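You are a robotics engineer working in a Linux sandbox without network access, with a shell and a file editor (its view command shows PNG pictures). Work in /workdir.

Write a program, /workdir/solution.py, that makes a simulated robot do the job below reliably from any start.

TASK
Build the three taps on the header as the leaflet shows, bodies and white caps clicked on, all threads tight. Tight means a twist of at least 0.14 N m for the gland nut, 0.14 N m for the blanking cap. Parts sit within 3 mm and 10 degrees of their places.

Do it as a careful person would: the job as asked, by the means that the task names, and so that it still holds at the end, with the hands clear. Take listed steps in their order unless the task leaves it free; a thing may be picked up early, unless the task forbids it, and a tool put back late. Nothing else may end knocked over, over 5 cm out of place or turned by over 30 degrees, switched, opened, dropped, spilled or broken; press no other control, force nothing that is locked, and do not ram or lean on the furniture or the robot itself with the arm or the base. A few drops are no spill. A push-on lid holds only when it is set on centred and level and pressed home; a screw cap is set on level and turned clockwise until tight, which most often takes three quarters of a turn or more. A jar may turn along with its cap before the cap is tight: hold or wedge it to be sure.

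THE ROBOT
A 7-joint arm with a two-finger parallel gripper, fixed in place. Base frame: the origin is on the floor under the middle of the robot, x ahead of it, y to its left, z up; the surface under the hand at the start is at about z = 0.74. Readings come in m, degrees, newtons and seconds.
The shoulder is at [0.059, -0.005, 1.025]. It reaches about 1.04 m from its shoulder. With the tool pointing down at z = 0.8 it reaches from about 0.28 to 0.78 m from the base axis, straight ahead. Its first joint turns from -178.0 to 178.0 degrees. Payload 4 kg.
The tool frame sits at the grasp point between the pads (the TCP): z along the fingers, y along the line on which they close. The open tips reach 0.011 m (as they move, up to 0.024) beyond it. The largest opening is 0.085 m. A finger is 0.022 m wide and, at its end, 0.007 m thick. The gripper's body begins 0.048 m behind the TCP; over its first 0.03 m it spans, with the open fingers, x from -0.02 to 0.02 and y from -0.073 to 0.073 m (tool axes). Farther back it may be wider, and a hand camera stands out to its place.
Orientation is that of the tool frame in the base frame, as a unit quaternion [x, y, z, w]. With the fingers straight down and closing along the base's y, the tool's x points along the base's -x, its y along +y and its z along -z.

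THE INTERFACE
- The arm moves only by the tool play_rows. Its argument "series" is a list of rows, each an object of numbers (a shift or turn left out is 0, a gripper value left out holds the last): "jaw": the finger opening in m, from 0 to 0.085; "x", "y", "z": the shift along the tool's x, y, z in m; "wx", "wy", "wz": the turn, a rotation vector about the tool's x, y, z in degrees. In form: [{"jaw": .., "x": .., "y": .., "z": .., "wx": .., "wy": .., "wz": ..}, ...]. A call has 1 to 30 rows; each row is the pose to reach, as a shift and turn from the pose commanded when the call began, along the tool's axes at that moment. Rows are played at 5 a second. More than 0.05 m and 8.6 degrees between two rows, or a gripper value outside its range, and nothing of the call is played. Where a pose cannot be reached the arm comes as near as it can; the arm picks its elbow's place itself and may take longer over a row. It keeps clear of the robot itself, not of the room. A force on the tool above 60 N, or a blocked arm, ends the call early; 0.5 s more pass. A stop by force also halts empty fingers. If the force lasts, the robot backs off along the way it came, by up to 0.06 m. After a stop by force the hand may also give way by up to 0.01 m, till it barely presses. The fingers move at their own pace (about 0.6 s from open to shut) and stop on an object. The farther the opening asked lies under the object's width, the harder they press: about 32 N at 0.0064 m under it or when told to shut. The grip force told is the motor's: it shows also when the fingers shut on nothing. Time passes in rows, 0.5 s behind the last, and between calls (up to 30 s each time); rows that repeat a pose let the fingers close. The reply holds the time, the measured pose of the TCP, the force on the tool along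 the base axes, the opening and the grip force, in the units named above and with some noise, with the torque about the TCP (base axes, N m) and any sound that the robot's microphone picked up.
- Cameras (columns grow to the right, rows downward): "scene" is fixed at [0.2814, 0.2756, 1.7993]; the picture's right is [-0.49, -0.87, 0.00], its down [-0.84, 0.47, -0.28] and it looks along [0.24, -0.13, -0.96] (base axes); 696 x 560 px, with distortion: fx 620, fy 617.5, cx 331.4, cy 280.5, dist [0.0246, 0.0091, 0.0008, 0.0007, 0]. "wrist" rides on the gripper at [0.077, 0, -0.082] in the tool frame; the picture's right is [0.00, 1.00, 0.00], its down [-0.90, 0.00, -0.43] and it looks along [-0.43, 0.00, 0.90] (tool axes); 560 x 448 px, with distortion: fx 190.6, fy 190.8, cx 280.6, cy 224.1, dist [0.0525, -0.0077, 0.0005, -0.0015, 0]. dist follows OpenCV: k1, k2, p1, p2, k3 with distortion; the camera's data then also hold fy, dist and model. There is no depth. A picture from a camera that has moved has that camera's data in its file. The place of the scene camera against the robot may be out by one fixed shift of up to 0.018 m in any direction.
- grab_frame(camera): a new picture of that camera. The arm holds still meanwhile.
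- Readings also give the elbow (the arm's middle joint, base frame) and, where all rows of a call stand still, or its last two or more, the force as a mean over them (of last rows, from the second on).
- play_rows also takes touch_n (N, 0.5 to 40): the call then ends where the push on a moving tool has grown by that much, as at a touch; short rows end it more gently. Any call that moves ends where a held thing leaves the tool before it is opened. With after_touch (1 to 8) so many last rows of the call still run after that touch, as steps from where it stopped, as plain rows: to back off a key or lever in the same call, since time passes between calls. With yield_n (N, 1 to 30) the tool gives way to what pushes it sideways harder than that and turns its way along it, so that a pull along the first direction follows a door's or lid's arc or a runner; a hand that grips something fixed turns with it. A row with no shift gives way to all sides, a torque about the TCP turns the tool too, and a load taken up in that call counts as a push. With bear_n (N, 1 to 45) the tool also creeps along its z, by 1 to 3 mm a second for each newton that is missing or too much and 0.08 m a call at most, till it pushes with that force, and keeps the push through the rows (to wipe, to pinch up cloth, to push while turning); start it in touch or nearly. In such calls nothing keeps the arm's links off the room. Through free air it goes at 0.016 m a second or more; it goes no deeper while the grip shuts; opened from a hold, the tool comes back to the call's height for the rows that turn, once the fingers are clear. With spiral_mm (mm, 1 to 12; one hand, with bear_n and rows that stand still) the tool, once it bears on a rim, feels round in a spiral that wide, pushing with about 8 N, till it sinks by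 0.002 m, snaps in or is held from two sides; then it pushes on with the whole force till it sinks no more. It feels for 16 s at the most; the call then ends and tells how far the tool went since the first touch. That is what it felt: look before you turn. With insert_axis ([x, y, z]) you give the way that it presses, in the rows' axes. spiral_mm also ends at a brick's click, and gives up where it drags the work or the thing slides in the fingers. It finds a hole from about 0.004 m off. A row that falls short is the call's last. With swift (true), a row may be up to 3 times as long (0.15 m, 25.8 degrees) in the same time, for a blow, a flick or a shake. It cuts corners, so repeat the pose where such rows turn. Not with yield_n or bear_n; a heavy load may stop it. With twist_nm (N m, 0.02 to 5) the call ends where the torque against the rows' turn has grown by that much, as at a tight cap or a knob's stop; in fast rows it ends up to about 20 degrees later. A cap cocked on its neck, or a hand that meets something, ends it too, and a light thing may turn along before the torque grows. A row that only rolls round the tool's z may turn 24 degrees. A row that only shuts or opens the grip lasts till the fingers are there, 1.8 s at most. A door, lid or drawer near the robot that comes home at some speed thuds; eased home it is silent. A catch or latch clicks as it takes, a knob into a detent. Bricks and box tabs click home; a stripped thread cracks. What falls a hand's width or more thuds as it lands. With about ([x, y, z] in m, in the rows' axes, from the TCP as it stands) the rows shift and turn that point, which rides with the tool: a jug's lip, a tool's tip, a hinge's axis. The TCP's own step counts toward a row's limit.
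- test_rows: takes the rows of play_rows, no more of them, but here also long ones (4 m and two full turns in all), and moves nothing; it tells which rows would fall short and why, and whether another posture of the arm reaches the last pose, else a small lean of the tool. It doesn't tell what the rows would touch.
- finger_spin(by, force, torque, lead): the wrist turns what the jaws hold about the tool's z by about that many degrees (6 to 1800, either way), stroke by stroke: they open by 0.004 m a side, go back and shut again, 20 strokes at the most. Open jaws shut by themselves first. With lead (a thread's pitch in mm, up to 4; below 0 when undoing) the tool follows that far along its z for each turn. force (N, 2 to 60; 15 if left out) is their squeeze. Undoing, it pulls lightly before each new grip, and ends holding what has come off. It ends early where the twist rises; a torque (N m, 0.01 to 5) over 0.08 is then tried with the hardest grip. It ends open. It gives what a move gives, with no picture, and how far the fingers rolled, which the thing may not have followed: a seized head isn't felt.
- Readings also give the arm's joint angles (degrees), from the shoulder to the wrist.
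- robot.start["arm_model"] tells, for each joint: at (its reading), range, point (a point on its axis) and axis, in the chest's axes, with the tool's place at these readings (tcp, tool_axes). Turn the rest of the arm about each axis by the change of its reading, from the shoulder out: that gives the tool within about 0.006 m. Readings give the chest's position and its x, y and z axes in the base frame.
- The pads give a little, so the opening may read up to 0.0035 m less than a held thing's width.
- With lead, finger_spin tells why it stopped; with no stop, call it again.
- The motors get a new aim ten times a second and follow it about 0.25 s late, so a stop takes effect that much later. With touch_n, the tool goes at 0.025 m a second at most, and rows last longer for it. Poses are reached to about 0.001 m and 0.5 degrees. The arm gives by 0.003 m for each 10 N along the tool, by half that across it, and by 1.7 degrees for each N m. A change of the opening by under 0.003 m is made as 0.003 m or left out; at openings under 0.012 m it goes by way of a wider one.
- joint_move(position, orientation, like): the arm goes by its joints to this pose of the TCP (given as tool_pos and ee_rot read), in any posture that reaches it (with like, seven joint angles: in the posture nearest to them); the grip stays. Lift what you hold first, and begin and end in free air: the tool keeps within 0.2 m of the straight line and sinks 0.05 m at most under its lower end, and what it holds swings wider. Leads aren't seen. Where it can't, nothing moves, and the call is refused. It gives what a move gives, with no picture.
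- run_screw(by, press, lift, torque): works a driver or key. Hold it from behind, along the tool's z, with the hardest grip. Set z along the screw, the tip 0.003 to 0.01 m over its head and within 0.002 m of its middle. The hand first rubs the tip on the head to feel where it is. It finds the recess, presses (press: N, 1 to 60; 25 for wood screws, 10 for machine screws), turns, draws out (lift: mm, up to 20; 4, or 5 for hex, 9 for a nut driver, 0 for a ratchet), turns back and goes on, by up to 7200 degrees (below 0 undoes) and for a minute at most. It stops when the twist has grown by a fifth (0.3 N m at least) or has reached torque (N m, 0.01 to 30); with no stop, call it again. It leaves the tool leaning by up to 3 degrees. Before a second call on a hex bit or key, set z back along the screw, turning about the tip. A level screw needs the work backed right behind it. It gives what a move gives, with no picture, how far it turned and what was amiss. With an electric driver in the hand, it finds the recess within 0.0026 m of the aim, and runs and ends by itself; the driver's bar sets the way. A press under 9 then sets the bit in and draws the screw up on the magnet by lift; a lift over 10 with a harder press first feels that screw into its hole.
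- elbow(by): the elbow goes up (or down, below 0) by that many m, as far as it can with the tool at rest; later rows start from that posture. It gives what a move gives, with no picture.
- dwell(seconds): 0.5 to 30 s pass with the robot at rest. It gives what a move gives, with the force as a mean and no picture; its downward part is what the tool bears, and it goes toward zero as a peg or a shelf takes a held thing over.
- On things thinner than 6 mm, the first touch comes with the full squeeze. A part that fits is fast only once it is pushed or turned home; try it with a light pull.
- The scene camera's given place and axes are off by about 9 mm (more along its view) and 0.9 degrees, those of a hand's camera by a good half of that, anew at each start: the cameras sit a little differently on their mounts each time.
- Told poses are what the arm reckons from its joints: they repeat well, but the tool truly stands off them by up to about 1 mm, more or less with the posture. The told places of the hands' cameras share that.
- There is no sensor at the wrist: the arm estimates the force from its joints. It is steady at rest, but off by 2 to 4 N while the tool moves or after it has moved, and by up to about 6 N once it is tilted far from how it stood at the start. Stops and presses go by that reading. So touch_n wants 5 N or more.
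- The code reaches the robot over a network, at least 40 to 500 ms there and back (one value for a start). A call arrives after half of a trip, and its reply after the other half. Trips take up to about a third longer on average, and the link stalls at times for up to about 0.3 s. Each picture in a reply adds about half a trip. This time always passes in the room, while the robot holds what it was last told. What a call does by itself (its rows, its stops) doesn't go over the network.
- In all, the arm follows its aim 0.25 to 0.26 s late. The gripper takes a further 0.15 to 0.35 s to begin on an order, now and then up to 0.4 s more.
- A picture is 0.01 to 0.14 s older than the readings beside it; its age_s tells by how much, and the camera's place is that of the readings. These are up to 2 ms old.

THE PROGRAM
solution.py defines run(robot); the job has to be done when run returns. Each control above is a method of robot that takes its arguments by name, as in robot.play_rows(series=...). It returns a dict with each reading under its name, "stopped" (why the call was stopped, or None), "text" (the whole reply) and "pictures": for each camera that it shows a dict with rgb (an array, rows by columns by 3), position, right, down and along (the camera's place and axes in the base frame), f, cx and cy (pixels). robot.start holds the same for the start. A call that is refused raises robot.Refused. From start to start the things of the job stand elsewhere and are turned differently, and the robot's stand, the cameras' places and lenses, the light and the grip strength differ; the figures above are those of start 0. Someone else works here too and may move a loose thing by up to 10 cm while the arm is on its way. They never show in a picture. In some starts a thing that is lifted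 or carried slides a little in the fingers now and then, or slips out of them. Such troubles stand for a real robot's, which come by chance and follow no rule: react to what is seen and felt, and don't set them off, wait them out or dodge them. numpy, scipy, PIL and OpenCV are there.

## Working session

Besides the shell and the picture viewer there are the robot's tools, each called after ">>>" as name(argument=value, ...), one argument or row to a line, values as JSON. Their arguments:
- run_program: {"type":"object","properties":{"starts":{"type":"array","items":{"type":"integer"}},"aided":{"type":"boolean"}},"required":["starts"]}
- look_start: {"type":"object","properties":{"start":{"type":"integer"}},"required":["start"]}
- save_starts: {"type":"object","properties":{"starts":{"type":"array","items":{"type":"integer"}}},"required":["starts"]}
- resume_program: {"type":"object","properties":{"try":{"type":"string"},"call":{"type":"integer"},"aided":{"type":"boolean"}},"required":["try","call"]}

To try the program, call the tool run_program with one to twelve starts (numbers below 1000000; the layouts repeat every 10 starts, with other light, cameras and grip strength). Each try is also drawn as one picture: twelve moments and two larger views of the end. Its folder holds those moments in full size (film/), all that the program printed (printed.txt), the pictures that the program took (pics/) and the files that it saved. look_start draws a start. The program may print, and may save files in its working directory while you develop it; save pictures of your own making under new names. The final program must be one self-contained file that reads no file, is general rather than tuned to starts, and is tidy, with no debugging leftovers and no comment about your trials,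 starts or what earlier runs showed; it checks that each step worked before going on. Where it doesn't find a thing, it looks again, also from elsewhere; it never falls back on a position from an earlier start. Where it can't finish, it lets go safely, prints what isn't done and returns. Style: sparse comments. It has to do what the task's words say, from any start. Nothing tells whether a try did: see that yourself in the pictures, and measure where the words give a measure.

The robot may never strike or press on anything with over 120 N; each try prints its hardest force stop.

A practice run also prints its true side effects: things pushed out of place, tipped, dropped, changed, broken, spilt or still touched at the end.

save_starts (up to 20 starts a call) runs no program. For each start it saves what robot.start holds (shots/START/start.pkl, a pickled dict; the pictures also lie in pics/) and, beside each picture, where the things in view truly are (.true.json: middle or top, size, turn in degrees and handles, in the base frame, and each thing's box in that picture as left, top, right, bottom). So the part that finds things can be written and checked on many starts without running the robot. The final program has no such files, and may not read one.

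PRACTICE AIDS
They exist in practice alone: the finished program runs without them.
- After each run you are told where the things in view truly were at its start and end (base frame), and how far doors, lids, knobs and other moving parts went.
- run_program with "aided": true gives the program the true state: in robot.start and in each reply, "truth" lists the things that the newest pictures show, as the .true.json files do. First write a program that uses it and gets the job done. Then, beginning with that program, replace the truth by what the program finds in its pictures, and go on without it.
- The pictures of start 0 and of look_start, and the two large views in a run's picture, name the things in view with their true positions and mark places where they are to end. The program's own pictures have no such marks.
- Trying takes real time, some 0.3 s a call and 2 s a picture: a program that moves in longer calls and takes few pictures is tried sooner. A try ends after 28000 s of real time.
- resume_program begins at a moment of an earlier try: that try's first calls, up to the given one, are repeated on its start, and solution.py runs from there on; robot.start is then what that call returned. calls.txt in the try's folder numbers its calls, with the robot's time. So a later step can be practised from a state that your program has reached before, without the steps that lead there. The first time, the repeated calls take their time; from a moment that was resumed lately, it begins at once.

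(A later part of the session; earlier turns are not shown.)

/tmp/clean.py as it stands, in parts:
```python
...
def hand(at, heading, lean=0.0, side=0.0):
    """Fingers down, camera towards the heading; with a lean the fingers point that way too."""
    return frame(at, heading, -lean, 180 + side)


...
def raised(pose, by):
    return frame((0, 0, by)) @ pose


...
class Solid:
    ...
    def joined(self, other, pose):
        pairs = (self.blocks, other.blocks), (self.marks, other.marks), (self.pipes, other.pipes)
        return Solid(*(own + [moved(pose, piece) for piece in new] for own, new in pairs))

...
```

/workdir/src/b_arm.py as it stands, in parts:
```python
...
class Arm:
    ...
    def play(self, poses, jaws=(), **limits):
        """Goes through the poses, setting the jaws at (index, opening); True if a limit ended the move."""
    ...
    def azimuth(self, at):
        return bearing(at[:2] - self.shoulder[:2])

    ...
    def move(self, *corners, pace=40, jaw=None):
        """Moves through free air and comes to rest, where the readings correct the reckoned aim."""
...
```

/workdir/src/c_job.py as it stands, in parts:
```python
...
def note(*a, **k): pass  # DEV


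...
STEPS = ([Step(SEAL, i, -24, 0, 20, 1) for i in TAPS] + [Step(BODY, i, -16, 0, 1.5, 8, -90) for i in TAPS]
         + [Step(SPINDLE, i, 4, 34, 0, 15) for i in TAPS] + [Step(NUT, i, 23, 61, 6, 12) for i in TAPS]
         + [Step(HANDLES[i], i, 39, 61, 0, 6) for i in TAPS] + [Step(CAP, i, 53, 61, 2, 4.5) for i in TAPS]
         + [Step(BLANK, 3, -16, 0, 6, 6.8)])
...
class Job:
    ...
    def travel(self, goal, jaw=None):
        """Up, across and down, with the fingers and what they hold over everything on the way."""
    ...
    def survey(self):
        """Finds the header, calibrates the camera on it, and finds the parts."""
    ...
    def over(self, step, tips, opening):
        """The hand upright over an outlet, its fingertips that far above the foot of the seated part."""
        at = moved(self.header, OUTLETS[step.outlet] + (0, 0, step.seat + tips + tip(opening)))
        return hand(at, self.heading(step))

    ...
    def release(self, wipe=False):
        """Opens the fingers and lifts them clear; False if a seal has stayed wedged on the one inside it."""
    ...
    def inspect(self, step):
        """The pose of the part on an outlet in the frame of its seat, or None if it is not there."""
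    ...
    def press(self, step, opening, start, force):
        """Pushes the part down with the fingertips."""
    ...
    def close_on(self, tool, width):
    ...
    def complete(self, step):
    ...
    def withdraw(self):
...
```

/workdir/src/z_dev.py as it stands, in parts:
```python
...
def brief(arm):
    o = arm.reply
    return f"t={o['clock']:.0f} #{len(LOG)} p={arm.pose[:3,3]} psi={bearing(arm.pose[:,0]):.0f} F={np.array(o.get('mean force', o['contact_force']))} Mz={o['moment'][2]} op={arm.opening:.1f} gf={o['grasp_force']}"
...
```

```bash
cd /workdir; cat src/b_arm.py; cat src/z_dev.py; cat dev/x8.py; cat src/build src/final
```

```text
from a_vision import *  # DEV


# ---------------------------------------------------------------- moving

MOUNT = frame((77, 0, -82), pitch=-25.475) @ frame(yaw=90)


class Arm:
    UPPER, FORE = 421, 314
    FOLDED, REACH = 275, 728  # shoulder to wrist
    WRIST = 310  # wrist to TCP
    BEND, ROLL = 112, 140  # usable turn of the last two joints, either way

    def __init__(self, robot):
        self.robot = robot
        self.catch = None  # what a catch was last heard to do
        self.read(robot.dwell(seconds=0.5))
        self.aim, self.unsure = self.pose, False
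        self.shoulder = 1000 * np.add(self.reply['chest position'], (0.06, 0, 0))
        self.mount = MOUNT.copy()

    def read(self, reply):
        self.reply = reply
        self.pose = frame(1000 * np.array(reply['tool_pos']))
        self.pose[:3, :3] = Rotation.from_quat(reply['ee_rot']).as_matrix()
        self.opening = 1000 * reply['opening']
        heard = ' '.join(line for line in reply['text'].splitlines() if line.startswith('heard'))
        if 'snap' in heard or 'pop' in heard:
            self.catch = max('snap', 'pop', key=heard.rfind)

    def play(self, poses, jaws=(), **limits):
        """Goes through the poses, setting the jaws at (index, opening); True if a limit ended the move."""
        for first in range(0, len(poses), 30):
            rows, turn = [], np.zeros(3)
            for index, pose in enumerate(poses[first:first + 30], first):
                step = inv(self.aim) @ pose
                short = Rotation.from_matrix(step[:3, :3]).as_rotvec(degrees=True)
                turn = short if norm(short - turn) < 180 else short - 360 * unit(short)
                values = np.r_[step[:3, 3] / 1000, turn, [opening / 1000 for at, opening in jaws if at == index]]
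                rows.append(dict(zip(('x', 'y', 'z', 'wx', 'wy', 'wz', 'jaw'), values.round(6).tolist())))
            try:
                self.read(self.robot.play_rows(series=rows, **limits))
            except self.robot.Refused as refusal:
                raise Trouble(refusal) from None
            self.aim = pose
            why = self.reply['stopped']
            if not why and (norm((self.pose - pose)[:3, 3]) > 20 or norm((self.pose - pose)[:3, :3]) > 0.15):
                why = 'the arm fell short of its aim'
            if why:
                self.aim, self.unsure = self.pose, True
                if limits and 'asked' in why:
                    return True
                raise Trouble(why)
        return False

    def unwind(self, pose):
        """Goes to the pose by the joints, in a plain posture with the elbow up."""
        with suppress(self.robot.Refused):
            self.read(self.robot.joint_move(position=(pose[:3, 3] / 1000).tolist(), like=[0, 15, 0, 90, 0, 65, 0],
                                            orientation=Rotation.from_matrix(pose[:3, :3]).as_quat().tolist()))
            self.aim, self.unsure = self.pose, True

    def azimuth(self, at):
        return bearing(at[:2] - self.shoulder[:2])

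    def roll(self, pose):
        return wrap(bearing(pose[:, 0]) - self.azimuth(pose[:, 3]))

    def wrist(self, pose):
        return pose[:3, 3] - self.WRIST * pose[:3, 2] - self.shoulder

    def pointing(self, pose):
        """The way the fingers point, in the axes of the forearm when the elbow is up."""
        wrist = self.wrist(pose)
        cosine = (wrist @ wrist + self.FORE ** 2 - self.UPPER ** 2) / (2 * self.FORE * norm(wrist))
        dip = np.degrees(np.arccos(cosine.clip(-1, 1)) - np.arcsin(unit(wrist)[2]))
        return pose[:3, 2] @ frame(yaw=bearing(wrist), pitch=dip)[:3, :3]

    def within_reach(self, pose):
        """The pose, leant outwards or inwards as far as it must be."""
        axis = unit(np.cross(pose[:3, 2], pose[:3, 3] - self.shoulder))
        pose = pose.copy()
        for _ in range(120):
            stretch = norm(self.wrist(pose))
            if self.FOLDED - 10 <= stretch <= self.REACH:
                return pose
            pose[:3, :3] = nudge(np.r_[0, 0, 0, np.sign(stretch - self.REACH) * axis / 2])[:3, :3] @ pose[:3, :3]
        raise Trouble('out of reach')

    def path(self, corners, pace):
        """Steps along straight legs, turning the way that keeps the last joint off its ends."""
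        states = []
        for pose in [self.aim, *corners]:
            angles = Rotation.from_matrix(pose[:3, :3] * (1, -1, -1)).as_euler('ZYX', degrees=True)
            roll = self.roll(pose)
            if not states:
                roll += 360 * round((self.reply['joint angles'][6] - roll) / 360)
            states.append(np.r_[pose[:3, 3], roll + self.azimuth(pose[:, 3]), -angles[1], angles[2]])
        poses = []
        for a, b in zip(states, states[1:]):
            n = int(max(norm((b - a)[:3]) / pace, norm((b - a)[3:]) / 7.5)) + 1
            while True:
                leg = [self.within_reach(hand(s[:3], *s[3:])) for s in np.linspace(a, b, n + 1)]
                turns = Rotation.from_matrix(np.array(leg)[:, :3, :3])
                if np.degrees((turns[:-1].inv() * turns[1:]).magnitude().max()) < 8:
                    break
                n += 1
            poses += leg[1:]
        return poses

    def move(self, *corners, pace=40, jaw=None):
        """Moves through free air and comes to rest, where the readings correct the reckoned aim."""
        for _ in range(3):
            poses = self.path(corners, pace)
            self.play(poses + poses[-1:] * 2, [] if jaw is None else [(0, jaw)])
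            miss = inv(self.aim) @ self.pose
            miss = np.r_[miss[:3, 3], Rotation.from_matrix(miss[:3, :3]).as_rotvec(degrees=True)]
            there = norm(miss) < 2
            self.aim = self.aim @ nudge(miss * (1 if self.unsure or not there else 0.35))
            self.unsure, corners = False, corners[-1:]
            if there:
                return
        raise Trouble('the arm fell short of its aim')

    def feel(self, pose, force=6, pace=4):
        """Moves until the tool meets something; True if it did."""
        return self.play(self.path([pose], pace), touch_n=force)

    def descend(self, pose, allowance=2, pace=4):
        """Feels its way down; True if it came within the allowance. A lone touch may be the force reading's noise."""
        before = np.inf
        while True:
            if not self.feel(pose, pace=pace) or self.pose[2, 3] < pose[2, 3] + allowance:
                return True
            if self.pose[2, 3] > before - 1.5:
                return False
            before = self.pose[2, 3]

    def lift(self, by, pace=8):
        self.move(raised(self.aim, by), pace=pace)

    def jaw(self, opening):
        self.play([self.aim] * 2, [(0, opening)])

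    def look(self):
        picture = self.robot.grab_frame(camera='wrist')['pictures']['wrist']
        return View(picture, self.pose, self.opening, self.mount)

    def effort(self, pose):
        """How awkward a pose is; infinite if the arm cannot take it."""
        stretch, roll, (along, _, up) = norm(self.wrist(pose)), abs(self.roll(pose)), self.pointing(pose)
        if not self.FOLDED < stretch < self.REACH or roll > self.ROLL or along < np.cos(np.radians(self.BEND)):
            return np.inf
        return max(0, stretch - 700) / 30 + max(0, roll - 110) / 30 + 15 * max(0, up + 0.3)


def crowding(tool, opening, obstacles, room=5):
    """Grows as obstacle points come nearer than `room` to the fingers, the hand or its camera."""
    y, z = opening / 2, tip(opening)
    boxes = np.array([[(-11, 0, z - 38), (11, y + 7.5, z)], [(-8, 0, z - 40), (8, y + 14, z - 8)],
                      [(-20, 0, z - 65), (20, y + 32, z - 39)], [(-20, 0, -80), (20, 70, -45)],
                      [(-45, 0, -280), (45, 70, -70)], [(0, 0, -110), (97, 25, -62)]])
    points = moved(inv(tool), obstacles)
    points[:, 1] = abs(points[:, 1])
    gap = np.maximum(boxes[:, :1] - points, points - boxes[:, 1:]).max(2).min(0)
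    return np.sqrt((np.clip(1 - gap / room, 0, 1.1) ** 4).sum())


def cheapest(options, extra):
    """From (cost, option) pairs, the pair whose cost is least once extra(option) is added."""
    best = np.inf, None
    for cost, option in sorted(options, key=lambda pair: pair[0]):
        if cost >= best[0]:
            break
        best = min(best, (cost + extra(option), option), key=lambda pair: pair[0])
    if best[1] is None:
        raise Trouble('out of reach')
    return best


# ======== DEV ========
import pickle, traceback, time
np.set_printoptions(precision=1, suppress=True, linewidth=200)
LOG = []; NOTES = []; LAST = {}
def six(T): return np.r_[T[:3, 3], Rotation.from_matrix(T[:3, :3]).as_rotvec(degrees=True)]
def brief(arm):
    o = arm.reply
    return f"t={o['clock']:.0f} #{len(LOG)} p={arm.pose[:3,3]} psi={bearing(arm.pose[:,0]):.0f} F={np.array(o.get('mean force', o['contact_force']))} Mz={o['moment'][2]} op={arm.opening:.1f} gf={o['grasp_force']}"
def true_near(at, name=''):
    T = [t for t in LAST.get('truth') or [] if (name.split()[-1:] == t['name'].split()[-1:] and ('blank' in name) == ('blank' in t['name'])) or not name]
    T = [t for t in T if norm(np.array(t['centre'][:2]) * 1000 - at[:2]) < 40]
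    return ' '.join(f"TRUE{np.array(t['centre'])*1000} y{t['yaw']} t{t['tilt']}" for t in T)
def note(what, **k):
    g = k.get; job = g('job'); s = ''
    if what == 'calibrated':
        M0 = frame((77, 0, -82), pitch=-25.475) @ frame(yaw=90)
        d = np.array([six(inv(job.header) @ fit([v], HEADER, job.header, (3, 3, 3, .01, .01, 1), (2, 1.5))) for v in g('views')[:10]])
        s = f"header {six(job.header)} mount {six(inv(M0) @ job.arm.mount).round(2).tolist()} sup {mean_support(g('views')[:10], HEADER, job.header):.2f} spread {d.std(0)[:3].round(2).tolist()}"
        NOTES.append((what, len(LOG), dict(mount=job.arm.mount.copy(), header=job.header)))
    elif what == 'stock': s = f'#{len(LOG)} ' + ' '.join(f"{p.kind.name[:3]}{p.score:.2f}({p.pose[0,3]:.0f},{p.pose[1,3]:.0f})" for p in job.loose)
    elif what == 'step': s = f"=========== {g('step')} t={g('arm').reply['clock']:.0f} #{len(LOG)}"
    elif what == 'sight': s = f"#{len(LOG)} " + ' '.join(f"{a:.2f}{p[:3,3]}" for a, p in g('found'))
    elif what == 'plan':
        T = g('part').pose @ inv(g('grip').pose)
        s = f"cost {g('cost'):.1f} psi {bearing(T[:,0]):.0f} lean {np.degrees(np.arcsin(T[2,0])):.0f} w {g('grip').width} crowd {crowding(T, g('grip').wide, g('obstacles')):.1f}"
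        NOTES.append((what, len(LOG), dict(kind=g('part').kind.name, pose=g('part').pose, tool=T, obstacles=np.float32(g('obstacles')), wide=g('grip').wide)))
    elif what == 'pick':
        p = g('part'); s = f"#{len(LOG)} {g('score'):.2f} {six(p.pose)} {true_near(p.pose[:3,3], p.kind.name)}"
        NOTES.append((what, len(LOG), dict(kind=p.kind.name, pose=p.pose, n=len(g('views')))))
    elif what == 'stands':
        v = g('view'); held = v.tool @ job.grip.pose; k = job.grip.kind
        s = f"#{len(LOG)} psi {bearing(v.tool[:,0]):.0f} dH {g('shift')[:2]} {mean_support([v], job.built, g('header')):.2f} mid {moved(held,(0,0,k.height/2))} {true_near(held[:3,3], k.name)}"
        NOTES.append((what, len(LOG), dict(kind=k.name, pose=held, header=job.header, done=len(job.done))))
    elif what == 'inspect':
        st = g('step'); o = g('offset'); s = f"#{len(LOG)} {g('score'):.2f} gap {o[2,3]:.1f} turn {bearing(o[:,0]):.1f} tilt {np.degrees(np.arcsin(norm(o[:2,2]))):.0f} {true_near(g('pose')[:3,3], st.kind.name)}"
        NOTES.append((what, len(LOG), dict(kind=st.kind.name, pose=g('pose'), header=job.header, done=len(job.done))))
    elif what == 'header':
        s = f"#{len(LOG)} {six(g('header'))} d {six(inv(job.header) @ g('header'))[[0,1,5]]} {mean_support(g('views'), job.built, g('header')):.2f}"
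        NOTES.append((what, len(LOG), dict(header=g('header'), done=len(job.done))))
    elif what in ('examined', 'suspects'):
        s = f"#{len(LOG)} {g('missing', '')} " + ' | '.join(f"{p.score:.2f} {p.at} t{np.degrees(np.arccos(min(1, p.pose[2,2]))):.0f}" for p in g('found')[:5])
        if what == 'examined':
            s += ' ' + true_near(g('part').at, g('part').kind.name)
            NOTES.append((what, len(LOG), dict(kind=g('part').kind.name, at=g('part').at, pose=g('found')[0].pose if g('found') else None)))
    elif what == 'trouble': s = brief(job.arm) + f' {job.arm.catch}'
    else:
        s = ' '.join(brief(v) + ' ' + str(v.catch) * (what == 'click') if n == 'arm' else f"off {(g('arm').pose - v)[:2,3]}" if n == 'tool' else f'{n}={v:.2f}' if isinstance(v, float) else f'{n}={v}' for n, v in k.items())
    print(' ', what, s)
class Proxy:
    def __init__(s, r): s.r = r; s.start = r.start; s.Refused = r.Refused
    def __getattr__(s, n):
        def f(**k):
            try: o = getattr(s.r, n)(**k)
            except s.Refused as e: print('    #', len(LOG), 'STOP refused', n, e); raise
            if 'out of reach' in o['text']: print('    #', len(LOG), 'STOP short', o['text'].split('out of reach')[1][35:135].split('\n')[0], o['joint angles'])
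            if n == 'grab_frame': LAST['truth'] = o.get('truth')
            e = dict(o); e['pictures'] = {c: {**p, 'rgb': cv2.imencode('.png', p['rgb'], [cv2.IMWRITE_PNG_COMPRESSION, 1])[1]} for c, p in (o.get('pictures') or {}).items()}
            LOG.append((n, k, e))
            h = [l for l in o['text'].splitlines() if l.startswith('heard')]
            if o.get('stopped') and 'asked' not in o['stopped']: print('    #', len(LOG), 'STOP', o['stopped'])
            if h: print('    #', len(LOG), h)
            return {a: b for a, b in o.items() if a != 'truth'}
        return f
_run = run
def run(robot):
    try: _run(Proxy(robot))
    except Exception: print(traceback.format_exc())
    finally:
        pickle.dump((LOG, NOTES), open('log.pkl', 'wb')); print('\n' * 2500)
def _run(robot):
    job = Job(robot); arm = job.arm
    job.survey()
    def do(step):
        note('step', step=step, arm=arm)
        job.building = job.built.joined(step.kind.solid, step.place); job.complete(step); job.done.append(step); job.built = job.building
    for k in range(3):
        job.pick(STEPS[0]); job.set_down().score = 0.5
    for k in (0, 1, 2, 4, 7, 10): do(STEPS[k])
    step = STEPS[10]
    for turn in (0, 70, -130):
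        tool = job.over(step, 4, 36); tool = hand(tool[:3, 3], arm.azimuth(tool[:3, 3]) + turn / 2)
        job.close_on(tool, 36)
        for k in range(10):
            with suppress(Trouble): arm.play([raised(arm.aim, 1)] * 2)
            print('pull', brief(arm))
            if arm.catch == 'pop': break
        with suppress(Trouble): arm.move(raised(tool, 2), raised(tool, 2) @ frame(yaw=turn))
        job.release()
        print('RESULT', job.secure(step), arm.catch, true_near(tool[:3, 3], 'body'))
    job.withdraw()
#!/bin/sh
cd /workdir/src
cat a_vision.py b_arm.py c_job.py z_dev.py "$@" | grep -v '# DEV$' > ../solution.py; python -m py_compile ../solution.py
#!/usr/bin/env python3
import ast, re, sys
text = ''.join(open('/workdir/src/' + f).read() for f in ('a_vision.py', 'b_arm.py', 'c_job.py'))
lines = [l for l in text.splitlines() if not l.endswith('# DEV') and not re.match(r'\s*note\(', l)]
text = '\n'.join(lines) + '\n'
tree = ast.parse(text)
for i, l in enumerate(lines, 1):
    if len(l) > 120: print('long', i, len(l))
for f in ast.walk(tree):
    if isinstance(f, ast.FunctionDef):
        st = {n.id for n in ast.walk(f) if isinstance(n, ast.Name) and isinstance(n.ctx, ast.Store)} | {a.arg for a in f.args.args}
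        ld = {n.id for n in ast.walk(f) if isinstance(n, ast.Name) and isinstance(n.ctx, ast.Load)}
        if st - ld - {'_', 'self'}: print('unused in', f.name, st - ld - {'_', 'self'})
for w in set(re.findall(r'(?:def|class) (\w+)|^([A-Z_]+)\b', text, re.M)):
    w = w[0] or w[1]
    if len(re.findall(r'\b' + w + r'\b', text)) < 2 and not w.startswith('__'): print('unused', w)
open(sys.argv[1] if sys.argv[1:] else '/workdir/solution.py', 'w').write(text)
print(len(lines), 'lines')
```

```bash
cd /workdir; ls runs | tail -5; grep -v '^$' runs/040_start200/printed.txt | grep -n -A40 'pull' | cut -c1-200 | head -60; grep -v '^$' runs/040_start200/printed.txt | grep -B3 -A6 'snap' | cut -c1-200 | head -40
```

```text
039_start89
039_start91
040_start200
040_start89
040_start91
87:pull t=506 #256 p=[501.  162.4 859.5] psi=20 F=[-0.9 -0.7 -2.6] Mz=-0.12 op=36.3 gf=25.8
88:pull t=508 #257 p=[501.1 162.4 859.4] psi=20 F=[-1.3 -0.5 -5.8] Mz=-0.15 op=36.3 gf=26.1
89:pull t=509 #258 p=[501.1 162.4 859.5] psi=20 F=[-1.4 -0.4 -9. ] Mz=-0.16 op=36.3 gf=25.7
90:pull t=510 #259 p=[501.1 162.4 859.5] psi=20 F=[ -1.4  -0.4 -12. ] Mz=-0.16 op=36.3 gf=26.2
91:pull t=511 #260 p=[501.1 162.4 859.5] psi=20 F=[ -1.5  -0.4 -15. ] Mz=-0.17 op=36.3 gf=26.6
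92:pull t=512 #261 p=[501.1 162.4 860.3] psi=20 F=[ -1.3  -0.5 -16.3] Mz=-0.28 op=36.3 gf=26.0
93:pull t=513 #262 p=[500.9 162.4 861.1] psi=20 F=[ -1.1  -0.8 -16. ] Mz=-0.2 op=36.3 gf=26.0
94:pull t=514 #263 p=[500.9 162.3 862.2] psi=20 F=[ -1.4  -1.1 -18.3] Mz=-0.25 op=36.3 gf=26.0
95:pull t=515 #264 p=[500.8 162.5 863.5] psi=20 F=[ -1.2  -1.4 -19. ] Mz=-0.28 op=36.3 gf=26.4
96:pull t=516 #265 p=[500.8 162.3 864.2] psi=20 F=[ -1.1  -1.6 -19.6] Mz=-0.24 op=36.3 gf=25.7
97-  inspect #273 0.57 gap 0.3 turn 0.0 tilt 0 TRUE[500. 162. 841.] y137.0 t0
98-RESULT True None TRUE[496. 142. 819.] y-11.0 t0
99:pull t=537 #277 p=[500.6 162.1 859.5] psi=55 F=[-1.9 -0.5 -2.7] Mz=-0.03 op=36.3 gf=25.5
100:pull t=538 #278 p=[500.6 162.1 859.5] psi=55 F=[-2.2 -0.3 -6.2] Mz=-0.06 op=36.3 gf=26.3
101:pull t=539 #279 p=[500.6 162.1 859.5] psi=55 F=[-2.3 -0.3 -9.4] Mz=-0.07 op=36.3 gf=26.4
102:pull t=540 #280 p=[500.6 162.1 859.6] psi=55 F=[ -2.4  -0.4 -12.4] Mz=-0.05 op=36.3 gf=25.4
103:pull t=541 #281 p=[500.6 162.1 859.6] psi=55 F=[ -2.3  -0.4 -15. ] Mz=-0.08 op=36.3 gf=25.8
104:pull t=542 #282 p=[500.5 162.  860. ] psi=55 F=[ -1.7  -0.4 -16.2] Mz=-0.19 op=36.3 gf=25.1
105:pull t=543 #283 p=[500.4 161.9 861.3] psi=55 F=[ -1.3  -0.6 -15.5] Mz=-0.23 op=36.3 gf=25.5
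106:pull t=544 #284 p=[500.2 162.  862.3] psi=55 F=[ -1.   -0.6 -18.2] Mz=-0.21 op=36.3 gf=25.6
107:pull t=545 #285 p=[500.3 162.3 863.4] psi=55 F=[ -0.4   0.2 -18.2] Mz=-0.24 op=36.3 gf=25.2
108:pull t=546 #286 p=[500.3 162.1 864.3] psi=55 F=[ -1.2   0.4 -18.7] Mz=-0.24 op=36.3 gf=26.1
109-  inspect #291 0.56 gap 0.4 turn 0.0 tilt 0 TRUE[500. 162. 841.] y137.0 t0
110-RESULT True None TRUE[496. 142. 819.] y-11.0 t0
111:pull t=563 #295 p=[500.1 162.8 859.6] psi=-45 F=[-0.6 -1.1 -2.9] Mz=-0.18 op=36.6 gf=27.2
112:pull t=564 #296 p=[500.1 162.8 859.6] psi=-45 F=[-0.6 -1.1 -6.3] Mz=-0.18 op=36.6 gf=26.7
113:pull t=565 #297 p=[500.1 162.8 859.7] psi=-45 F=[-0.8 -1.1 -9.5] Mz=-0.19 op=36.6 gf=26.9
114:pull t=566 #298 p=[500.1 162.8 859.7] psi=-45 F=[ -0.8  -1.  -12.9] Mz=-0.19 op=36.6 gf=26.7
115:pull t=567 #299 p=[500.1 162.8 859.7] psi=-45 F=[ -0.8  -1.1 -15.1] Mz=-0.2 op=36.6 gf=27.1
116:pull t=568 #300 p=[500.1 162.8 859.8] psi=-45 F=[ -0.1  -1.2 -17.2] Mz=-0.2 op=36.6 gf=26.9
117-    # 301 ['heard: pop']
118:pull t=570 #301 p=[500.1 161.8 865.3] psi=-45 F=[-0.6 -0.8  0.1] Mz=-0.14 op=36.6 gf=26.3
119-  inspect #306 0.59 gap 1.8 turn -0.0 tilt 0 TRUE[501. 163. 842.] y-93.0 t0
120-  reseat turn=131.00
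121-  inspect #316 0.52 gap 1.5 turn -0.0 tilt 0 TRUE[501. 163. 842.] y136.0 t0
122-  reseat turn=-1.00
123-  click t=611 #320 p=[500.6 163.5 872.9] psi=-11 F=[-0.8 -1.7  3.8] Mz=0.02 op=14.1 gf=0.1 pop short=0.02
124-  inspect #323 0.57 gap -0.5 turn -0.0 tilt 0 TRUE[501. 163. 841.] y136.0 t0
125-  reseat turn=0.00
126-  click t=622 #327 p=[500.5 162.8 873.3] psi=-11 F=[-2.1 -1.3  2.6] Mz=-0.02 op=14.1 gf=0.1 pop short=0.42
127-  inspect #330 0.54 gap -0.5 turn -0.0 tilt 0 TRUE[501. 163. 841.] y136.0 t0
128-  reseat turn=1.00
129-  click t=633 #334 p=[500.8 163.  873. ] psi=-11 F=[-1.8 -1.9  2.8] Mz=0.15 op=14.1 gf=0.0 pop short=0.12
130-  inspect #337 0.53 gap -0.2 turn -0.0 tilt 0 TRUE[501. 163. 841.] y136.0 t0
131-  reseat turn=1.00
132-  click t=644 #341 p=[500.7 162.6 873.1] psi=-11 F=[-1.2 -3.1  3. ] Mz=0.18 op=14.1 gf=0.1 pop short=0.22
133-Traceback (most recent call last):
134-  File "solution.py", line 1640, in run
135-    try: _run(Proxy(robot))
136-         ~~~~^^^^^^^^^^^^^^
137-  File "solution.py", line 1663, in _run
138-    print('RESULT', job.secure(step), arm.catch, true_near(tool[:3, 3], 'body'))
139-                    ~~~~~~~~~~^^^^^^
140-  File "solution.py", line 1499, in secure
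141-    raise Trouble('it does not go home')
142-<run_path>.Trouble: it does not go home
  stands #164 psi -51 dH [0.1 0. ] 0.62 mid [500.6 162.7 850.5] TRUE[496. 142. 851.] y-11.0 t0
  touch t=301 #166 p=[498.5 164.4 859.5] psi=-51 F=[-0.5 -1.9  2.8] Mz=0.04 op=26.6 gf=28.0  short=0.10 off [-0.3  0.1]
  inspect #170 0.62 gap 1.3 turn 0.2 tilt 0 TRUE[496. 141. 820.] y-11.0 t0
    # 172 ['heard: snap']
  click t=313 #172 p=[501.  162.5 868.2] psi=-11 F=[-2.8 -1.6  2.6] Mz=0.07 op=0.0 gf=22.9 snap short=0.61
  inspect #175 0.63 gap -0.4 turn 0.1 tilt 0 TRUE[496. 142. 819.] y-11.0 t0
  step =========== spindle on the COLD outlet t=316 #175
  sight #177 0.37[ 519.  -160.7  739.6] 0.37[ 519.  -160.7  739.6] 0.37[ 519.  -160.7  739.6]
  plan cost 0.1 psi -90 lean 0 w 5.5 crowd 0.0
  pick #183 0.52 [ 519.8 -159.6  743.6    0.     0.    -0. ] TRUE[ 520. -160.  772.] y-90.0 t0
  gripped t=332 #186 p=[ 519.5 -159.9  801.9] psi=-90 F=[-0.1 -2.   1.2] Mz=0.13 op=5.6 gf=27.0 
```

```bash
cd /workdir; cat > dev/x9.py <<'EOF'
def _run(robot):
    job = Job(robot); arm = job.arm
    job.survey()
    def do(step):
        note('step', step=step, arm=arm)
        job.building = job.built.joined(step.kind.solid, step.place); job.complete(step); job.done.append(step); job.built = job.building
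    for k in (1, 4, 7, 10): do(STEPS[k])
    step = STEPS[10]
    def pull(n, label):
        tool = job.over(step, 4, 36); tool = hand(tool[:3, 3], arm.azimuth(tool[:3, 3]))
        job.close_on(tool, 36); arm.catch = None
        for k in range(n):
            with suppress(Trouble): arm.play([raised(arm.aim, 1)] * 2)
            print(label, brief(arm))
            if arm.catch == 'pop': break
        return tool
    for rep in range(2):
        for k in range(6):
            tool = pull(10, 'pull')
            with suppress(Trouble): arm.move(raised(tool, 2))
            job.release()
            if arm.catch == 'pop': break
        job.inspect(step)
        job.travel(job.over(step, 32, 45))
        job.press(step, 14, 6, 36)
        job.inspect(step)
        tool = pull(4, 'TEST')
        with suppress(Trouble): arm.move(tool)
        job.release()
        job.inspect(step)
    job.withdraw()
EOF
src/build ../dev/x9.py; for s in 89 91; do grep -v '^$' runs/040_start$s/printed.txt | grep -B3 -A8 'heard: pop' | cut -c1-200 | head -30; done
```

```text
pull t=557 #283 p=[591.    2.4 859.6] psi=0 F=[  2.    2.5 -10.2] Mz=0.04 op=36.4 gf=38.3
pull t=558 #284 p=[590.9   2.4 859.6] psi=0 F=[  3.8   2.8 -13.2] Mz=0.05 op=36.4 gf=38.7
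pull t=559 #285 p=[591.    2.4 859.6] psi=0 F=[  2.3   2.1 -14.8] Mz=0.07 op=36.4 gf=38.2
    # 286 ['heard: pop']
pull t=561 #286 p=[590.9   1.9 867. ] psi=0 F=[ 1.9  2.6 -0.7] Mz=0.23 op=36.4 gf=38.8
  inspect #291 0.52 gap 1.6 turn 0.0 tilt 0 TRUE[590.   2. 842.] y120.0 t0
  reseat turn=1.00
  click t=579 #295 p=[595.2   1.7 873.2] psi=-90 F=[-0.1  0.   5.9] Mz=0.0 op=14.9 gf=1.0 pop short=0.48
  inspect #298 0.48 gap 0.1 turn 0.0 tilt 0 TRUE[591.   2. 841.] y120.0 t0
  reseat turn=3.00
  click t=591 #302 p=[590.9   2.1 873.2] psi=-90 F=[-0.5  1.   3.5] Mz=-0.12 op=13.2 gf=1.0 pop short=0.48
  inspect #305 0.39 gap -0.1 turn 0.0 tilt 0 TRUE[591.   2. 841.] y120.0 t0
pull t=682 #335 p=[590.2 202.9 860.4] psi=21 F=[ -1.5   1.9 -11.1] Mz=0.17 op=36.0 gf=36.4
pull t=684 #336 p=[590.1 202.8 860.4] psi=21 F=[ -1.1   1.5 -12.7] Mz=0.38 op=36.0 gf=37.2
pull t=685 #337 p=[590.1 202.8 860.4] psi=21 F=[ -0.5   2.  -14.8] Mz=0.41 op=36.0 gf=36.3
    # 338 ['heard: pop']
pull t=686 #338 p=[589.9 202.5 866.6] psi=21 F=[ 0.1  2.8 -0.3] Mz=0.05 op=35.5 gf=36.2
  inspect #343 0.60 gap 0.6 turn -0.0 tilt 0 
  reseat turn=-2.00
  click t=705 #347 p=[590.2 203.  873.4] psi=-90 F=[-2.6  0.6  3.6] Mz=-0.07 op=13.9 gf=0.7 pop short=-0.05
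  inspect #350 0.52 gap 0.1 turn -0.0 tilt 0 
  reseat turn=-2.00
  click t=717 #354 p=[589.6 202.4 873.4] psi=-90 F=[-3.6  0.5  3. ] Mz=-0.08 op=13.9 gf=0.9 pop short=-0.05
  inspect #357 0.49 gap -1.4 turn -0.0 tilt 0 
```

>>> run_program(
  starts=[89,91],
  aided=true,
)

```text
start 89: the program ran to its end; ended at 595 s after 326 calls; force stops 0; side effects: none; picture: runs/041_start89/film.png
truly, at the start (base frame, m): tap header middle [0.575, -0.03, 0.775], turned -90.0 degrees; outlet seal middle [0.521, 0.34, 0.748], turned -92.0 degrees; tap spindle middle [0.52, -0.23, 0.772], turned -90.0 degrees; red wing handle middle [0.79, -0.272, 0.751], turned 140.0 degrees; outlet seal middle [0.519, 0.26, 0.748], turned -92.0 degrees; tap spindle middle [0.52, -0.31, 0.772], turned -90.0 degrees; blue wing handle middle [0.711, -0.32, 0.751], turned 176.0 degrees; outlet seal middle [0.516, 0.18, 0.748], turned -92.0 degrees; tap spindle middle [0.52, -0.39, 0.772], turned -90.0 degrees; orange wing handle middle [0.574, -0.311, 0.751], turned 37.0 degrees; tap body middle [0.654, 0.378, 0.769], turned 6.0 degrees; gland nut middle [0.698, -0.129, 0.748], turned 6.0 degrees; handle cap middle [0.751, -0.124, 0.747], turned -176.0 degrees; tap body middle [0.751, 0.217, 0.769], turned 130.0 degrees; gland nut middle [0.786, -0.363, 0.752], turned -166.0 degrees; handle cap middle [0.785, -0.12, 0.747], turned -176.0 degrees
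truly, at the end (base frame, m): tap header middle [0.575, -0.03, 0.775], turned -90.0 degrees; outlet seal middle [0.521, 0.34, 0.748], turned -92.0 degrees; tap spindle middle [0.52, -0.23, 0.772], turned -90.0 degrees; red wing handle middle [0.79, -0.272, 0.751], turned 140.0 degrees; outlet seal middle [0.59, 0.002, 0.79], turned -160.0 degrees; tap spindle middle [0.52, -0.31, 0.772], turned -90.0 degrees; blue wing handle middle [0.711, -0.32, 0.751], turned 176.0 degrees; outlet seal middle [0.516, 0.18, 0.748], turned -92.0 degrees; tap spindle middle [0.59, 0.002, 0.844], turned -85.0 degrees; orange wing handle middle [0.574, -0.311, 0.751], turned 37.0 degrees; tap body middle [0.57, -0.001, 0.82], turned -82.0 degrees; gland nut middle [0.698, -0.129, 0.748], turned 6.0 degrees; handle cap middle [0.751, -0.124, 0.747], turned -176.0 degrees; tap body middle [0.751, 0.217, 0.769], turned 130.0 degrees; gland nut middle [0.59, 0.002, 0.842], turned 127.0 degrees; handle cap middle [0.785, -0.12, 0.747], turned -176.0 degrees

start 91: the program ran to its end; ended at 567 s after 298 calls; force stops 0; side effects: none; picture: runs/041_start91/film.png
truly, at the start (base frame, m): tap header middle [0.575, 0.17, 0.775], turned -90.0 degrees; outlet seal middle [0.525, 0.532, 0.748], turned -90.0 degrees; tap spindle middle [0.52, -0.03, 0.772], turned -90.0 degrees; red wing handle middle [0.701, 0.056, 0.747], turned 64.0 degrees; outlet seal middle [0.525, 0.452, 0.748], turned -90.0 degrees; tap spindle middle [0.52, -0.11, 0.772], turned -90.0 degrees; blue wing handle middle [0.757, -0.122, 0.751], turned 173.0 degrees; outlet seal middle [0.525, 0.372, 0.748], turned -90.0 degrees; tap spindle middle [0.52, -0.19, 0.772], turned -90.0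 degrees; orange wing handle middle [0.639, -0.106, 0.751], turned 142.0 degrees; tap body middle [0.557, 0.603, 0.769], turned -129.0 degrees; gland nut middle [0.617, -0.2, 0.752], turned 177.0 degrees; handle cap middle [0.769, 0.015, 0.747], turned 23.0 degrees; tap body middle [0.722, 0.564, 0.769], turned -7.0 degrees; gland nut middle [0.694, -0.181, 0.752], turned -142.0 degrees; handle cap middle [0.77, -0.074, 0.751], turned 62.0 degrees
truly, at the end (base frame, m): tap header middle [0.575, 0.17, 0.775], turned -90.0 degrees; outlet seal middle [0.525, 0.532, 0.748], turned -90.0 degrees; tap spindle middle [0.52, -0.03, 0.772], turned -90.0 degrees; red wing handle middle [0.701, 0.056, 0.747], turned 64.0 degrees; outlet seal middle [0.59, 0.202, 0.79], turned -145.0 degrees; tap spindle middle [0.59, 0.203, 0.844], turned -92.0 degrees; blue wing handle middle [0.757, -0.122, 0.751], turned 173.0 degrees; outlet seal middle [0.525, 0.372, 0.748], turned -90.0 degrees; tap spindle middle [0.52, -0.19, 0.772], turned -90.0 degrees; orange wing handle middle [0.639, -0.106, 0.751], turned 142.0 degrees; tap body middle [0.557, 0.603, 0.769], turned -129.0 degrees; gland nut middle [0.59, 0.202, 0.842], turned -141.0 degrees; handle cap middle [0.769, 0.015, 0.747], turned 23.0 degrees; tap body middle [0.569, 0.204, 0.82], turned -94.0 degrees; gland nut middle [0.694, -0.181, 0.752], turned -142.0 degrees; handle cap middle [0.77, -0.074, 0.751], turned 62.0 degrees
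```

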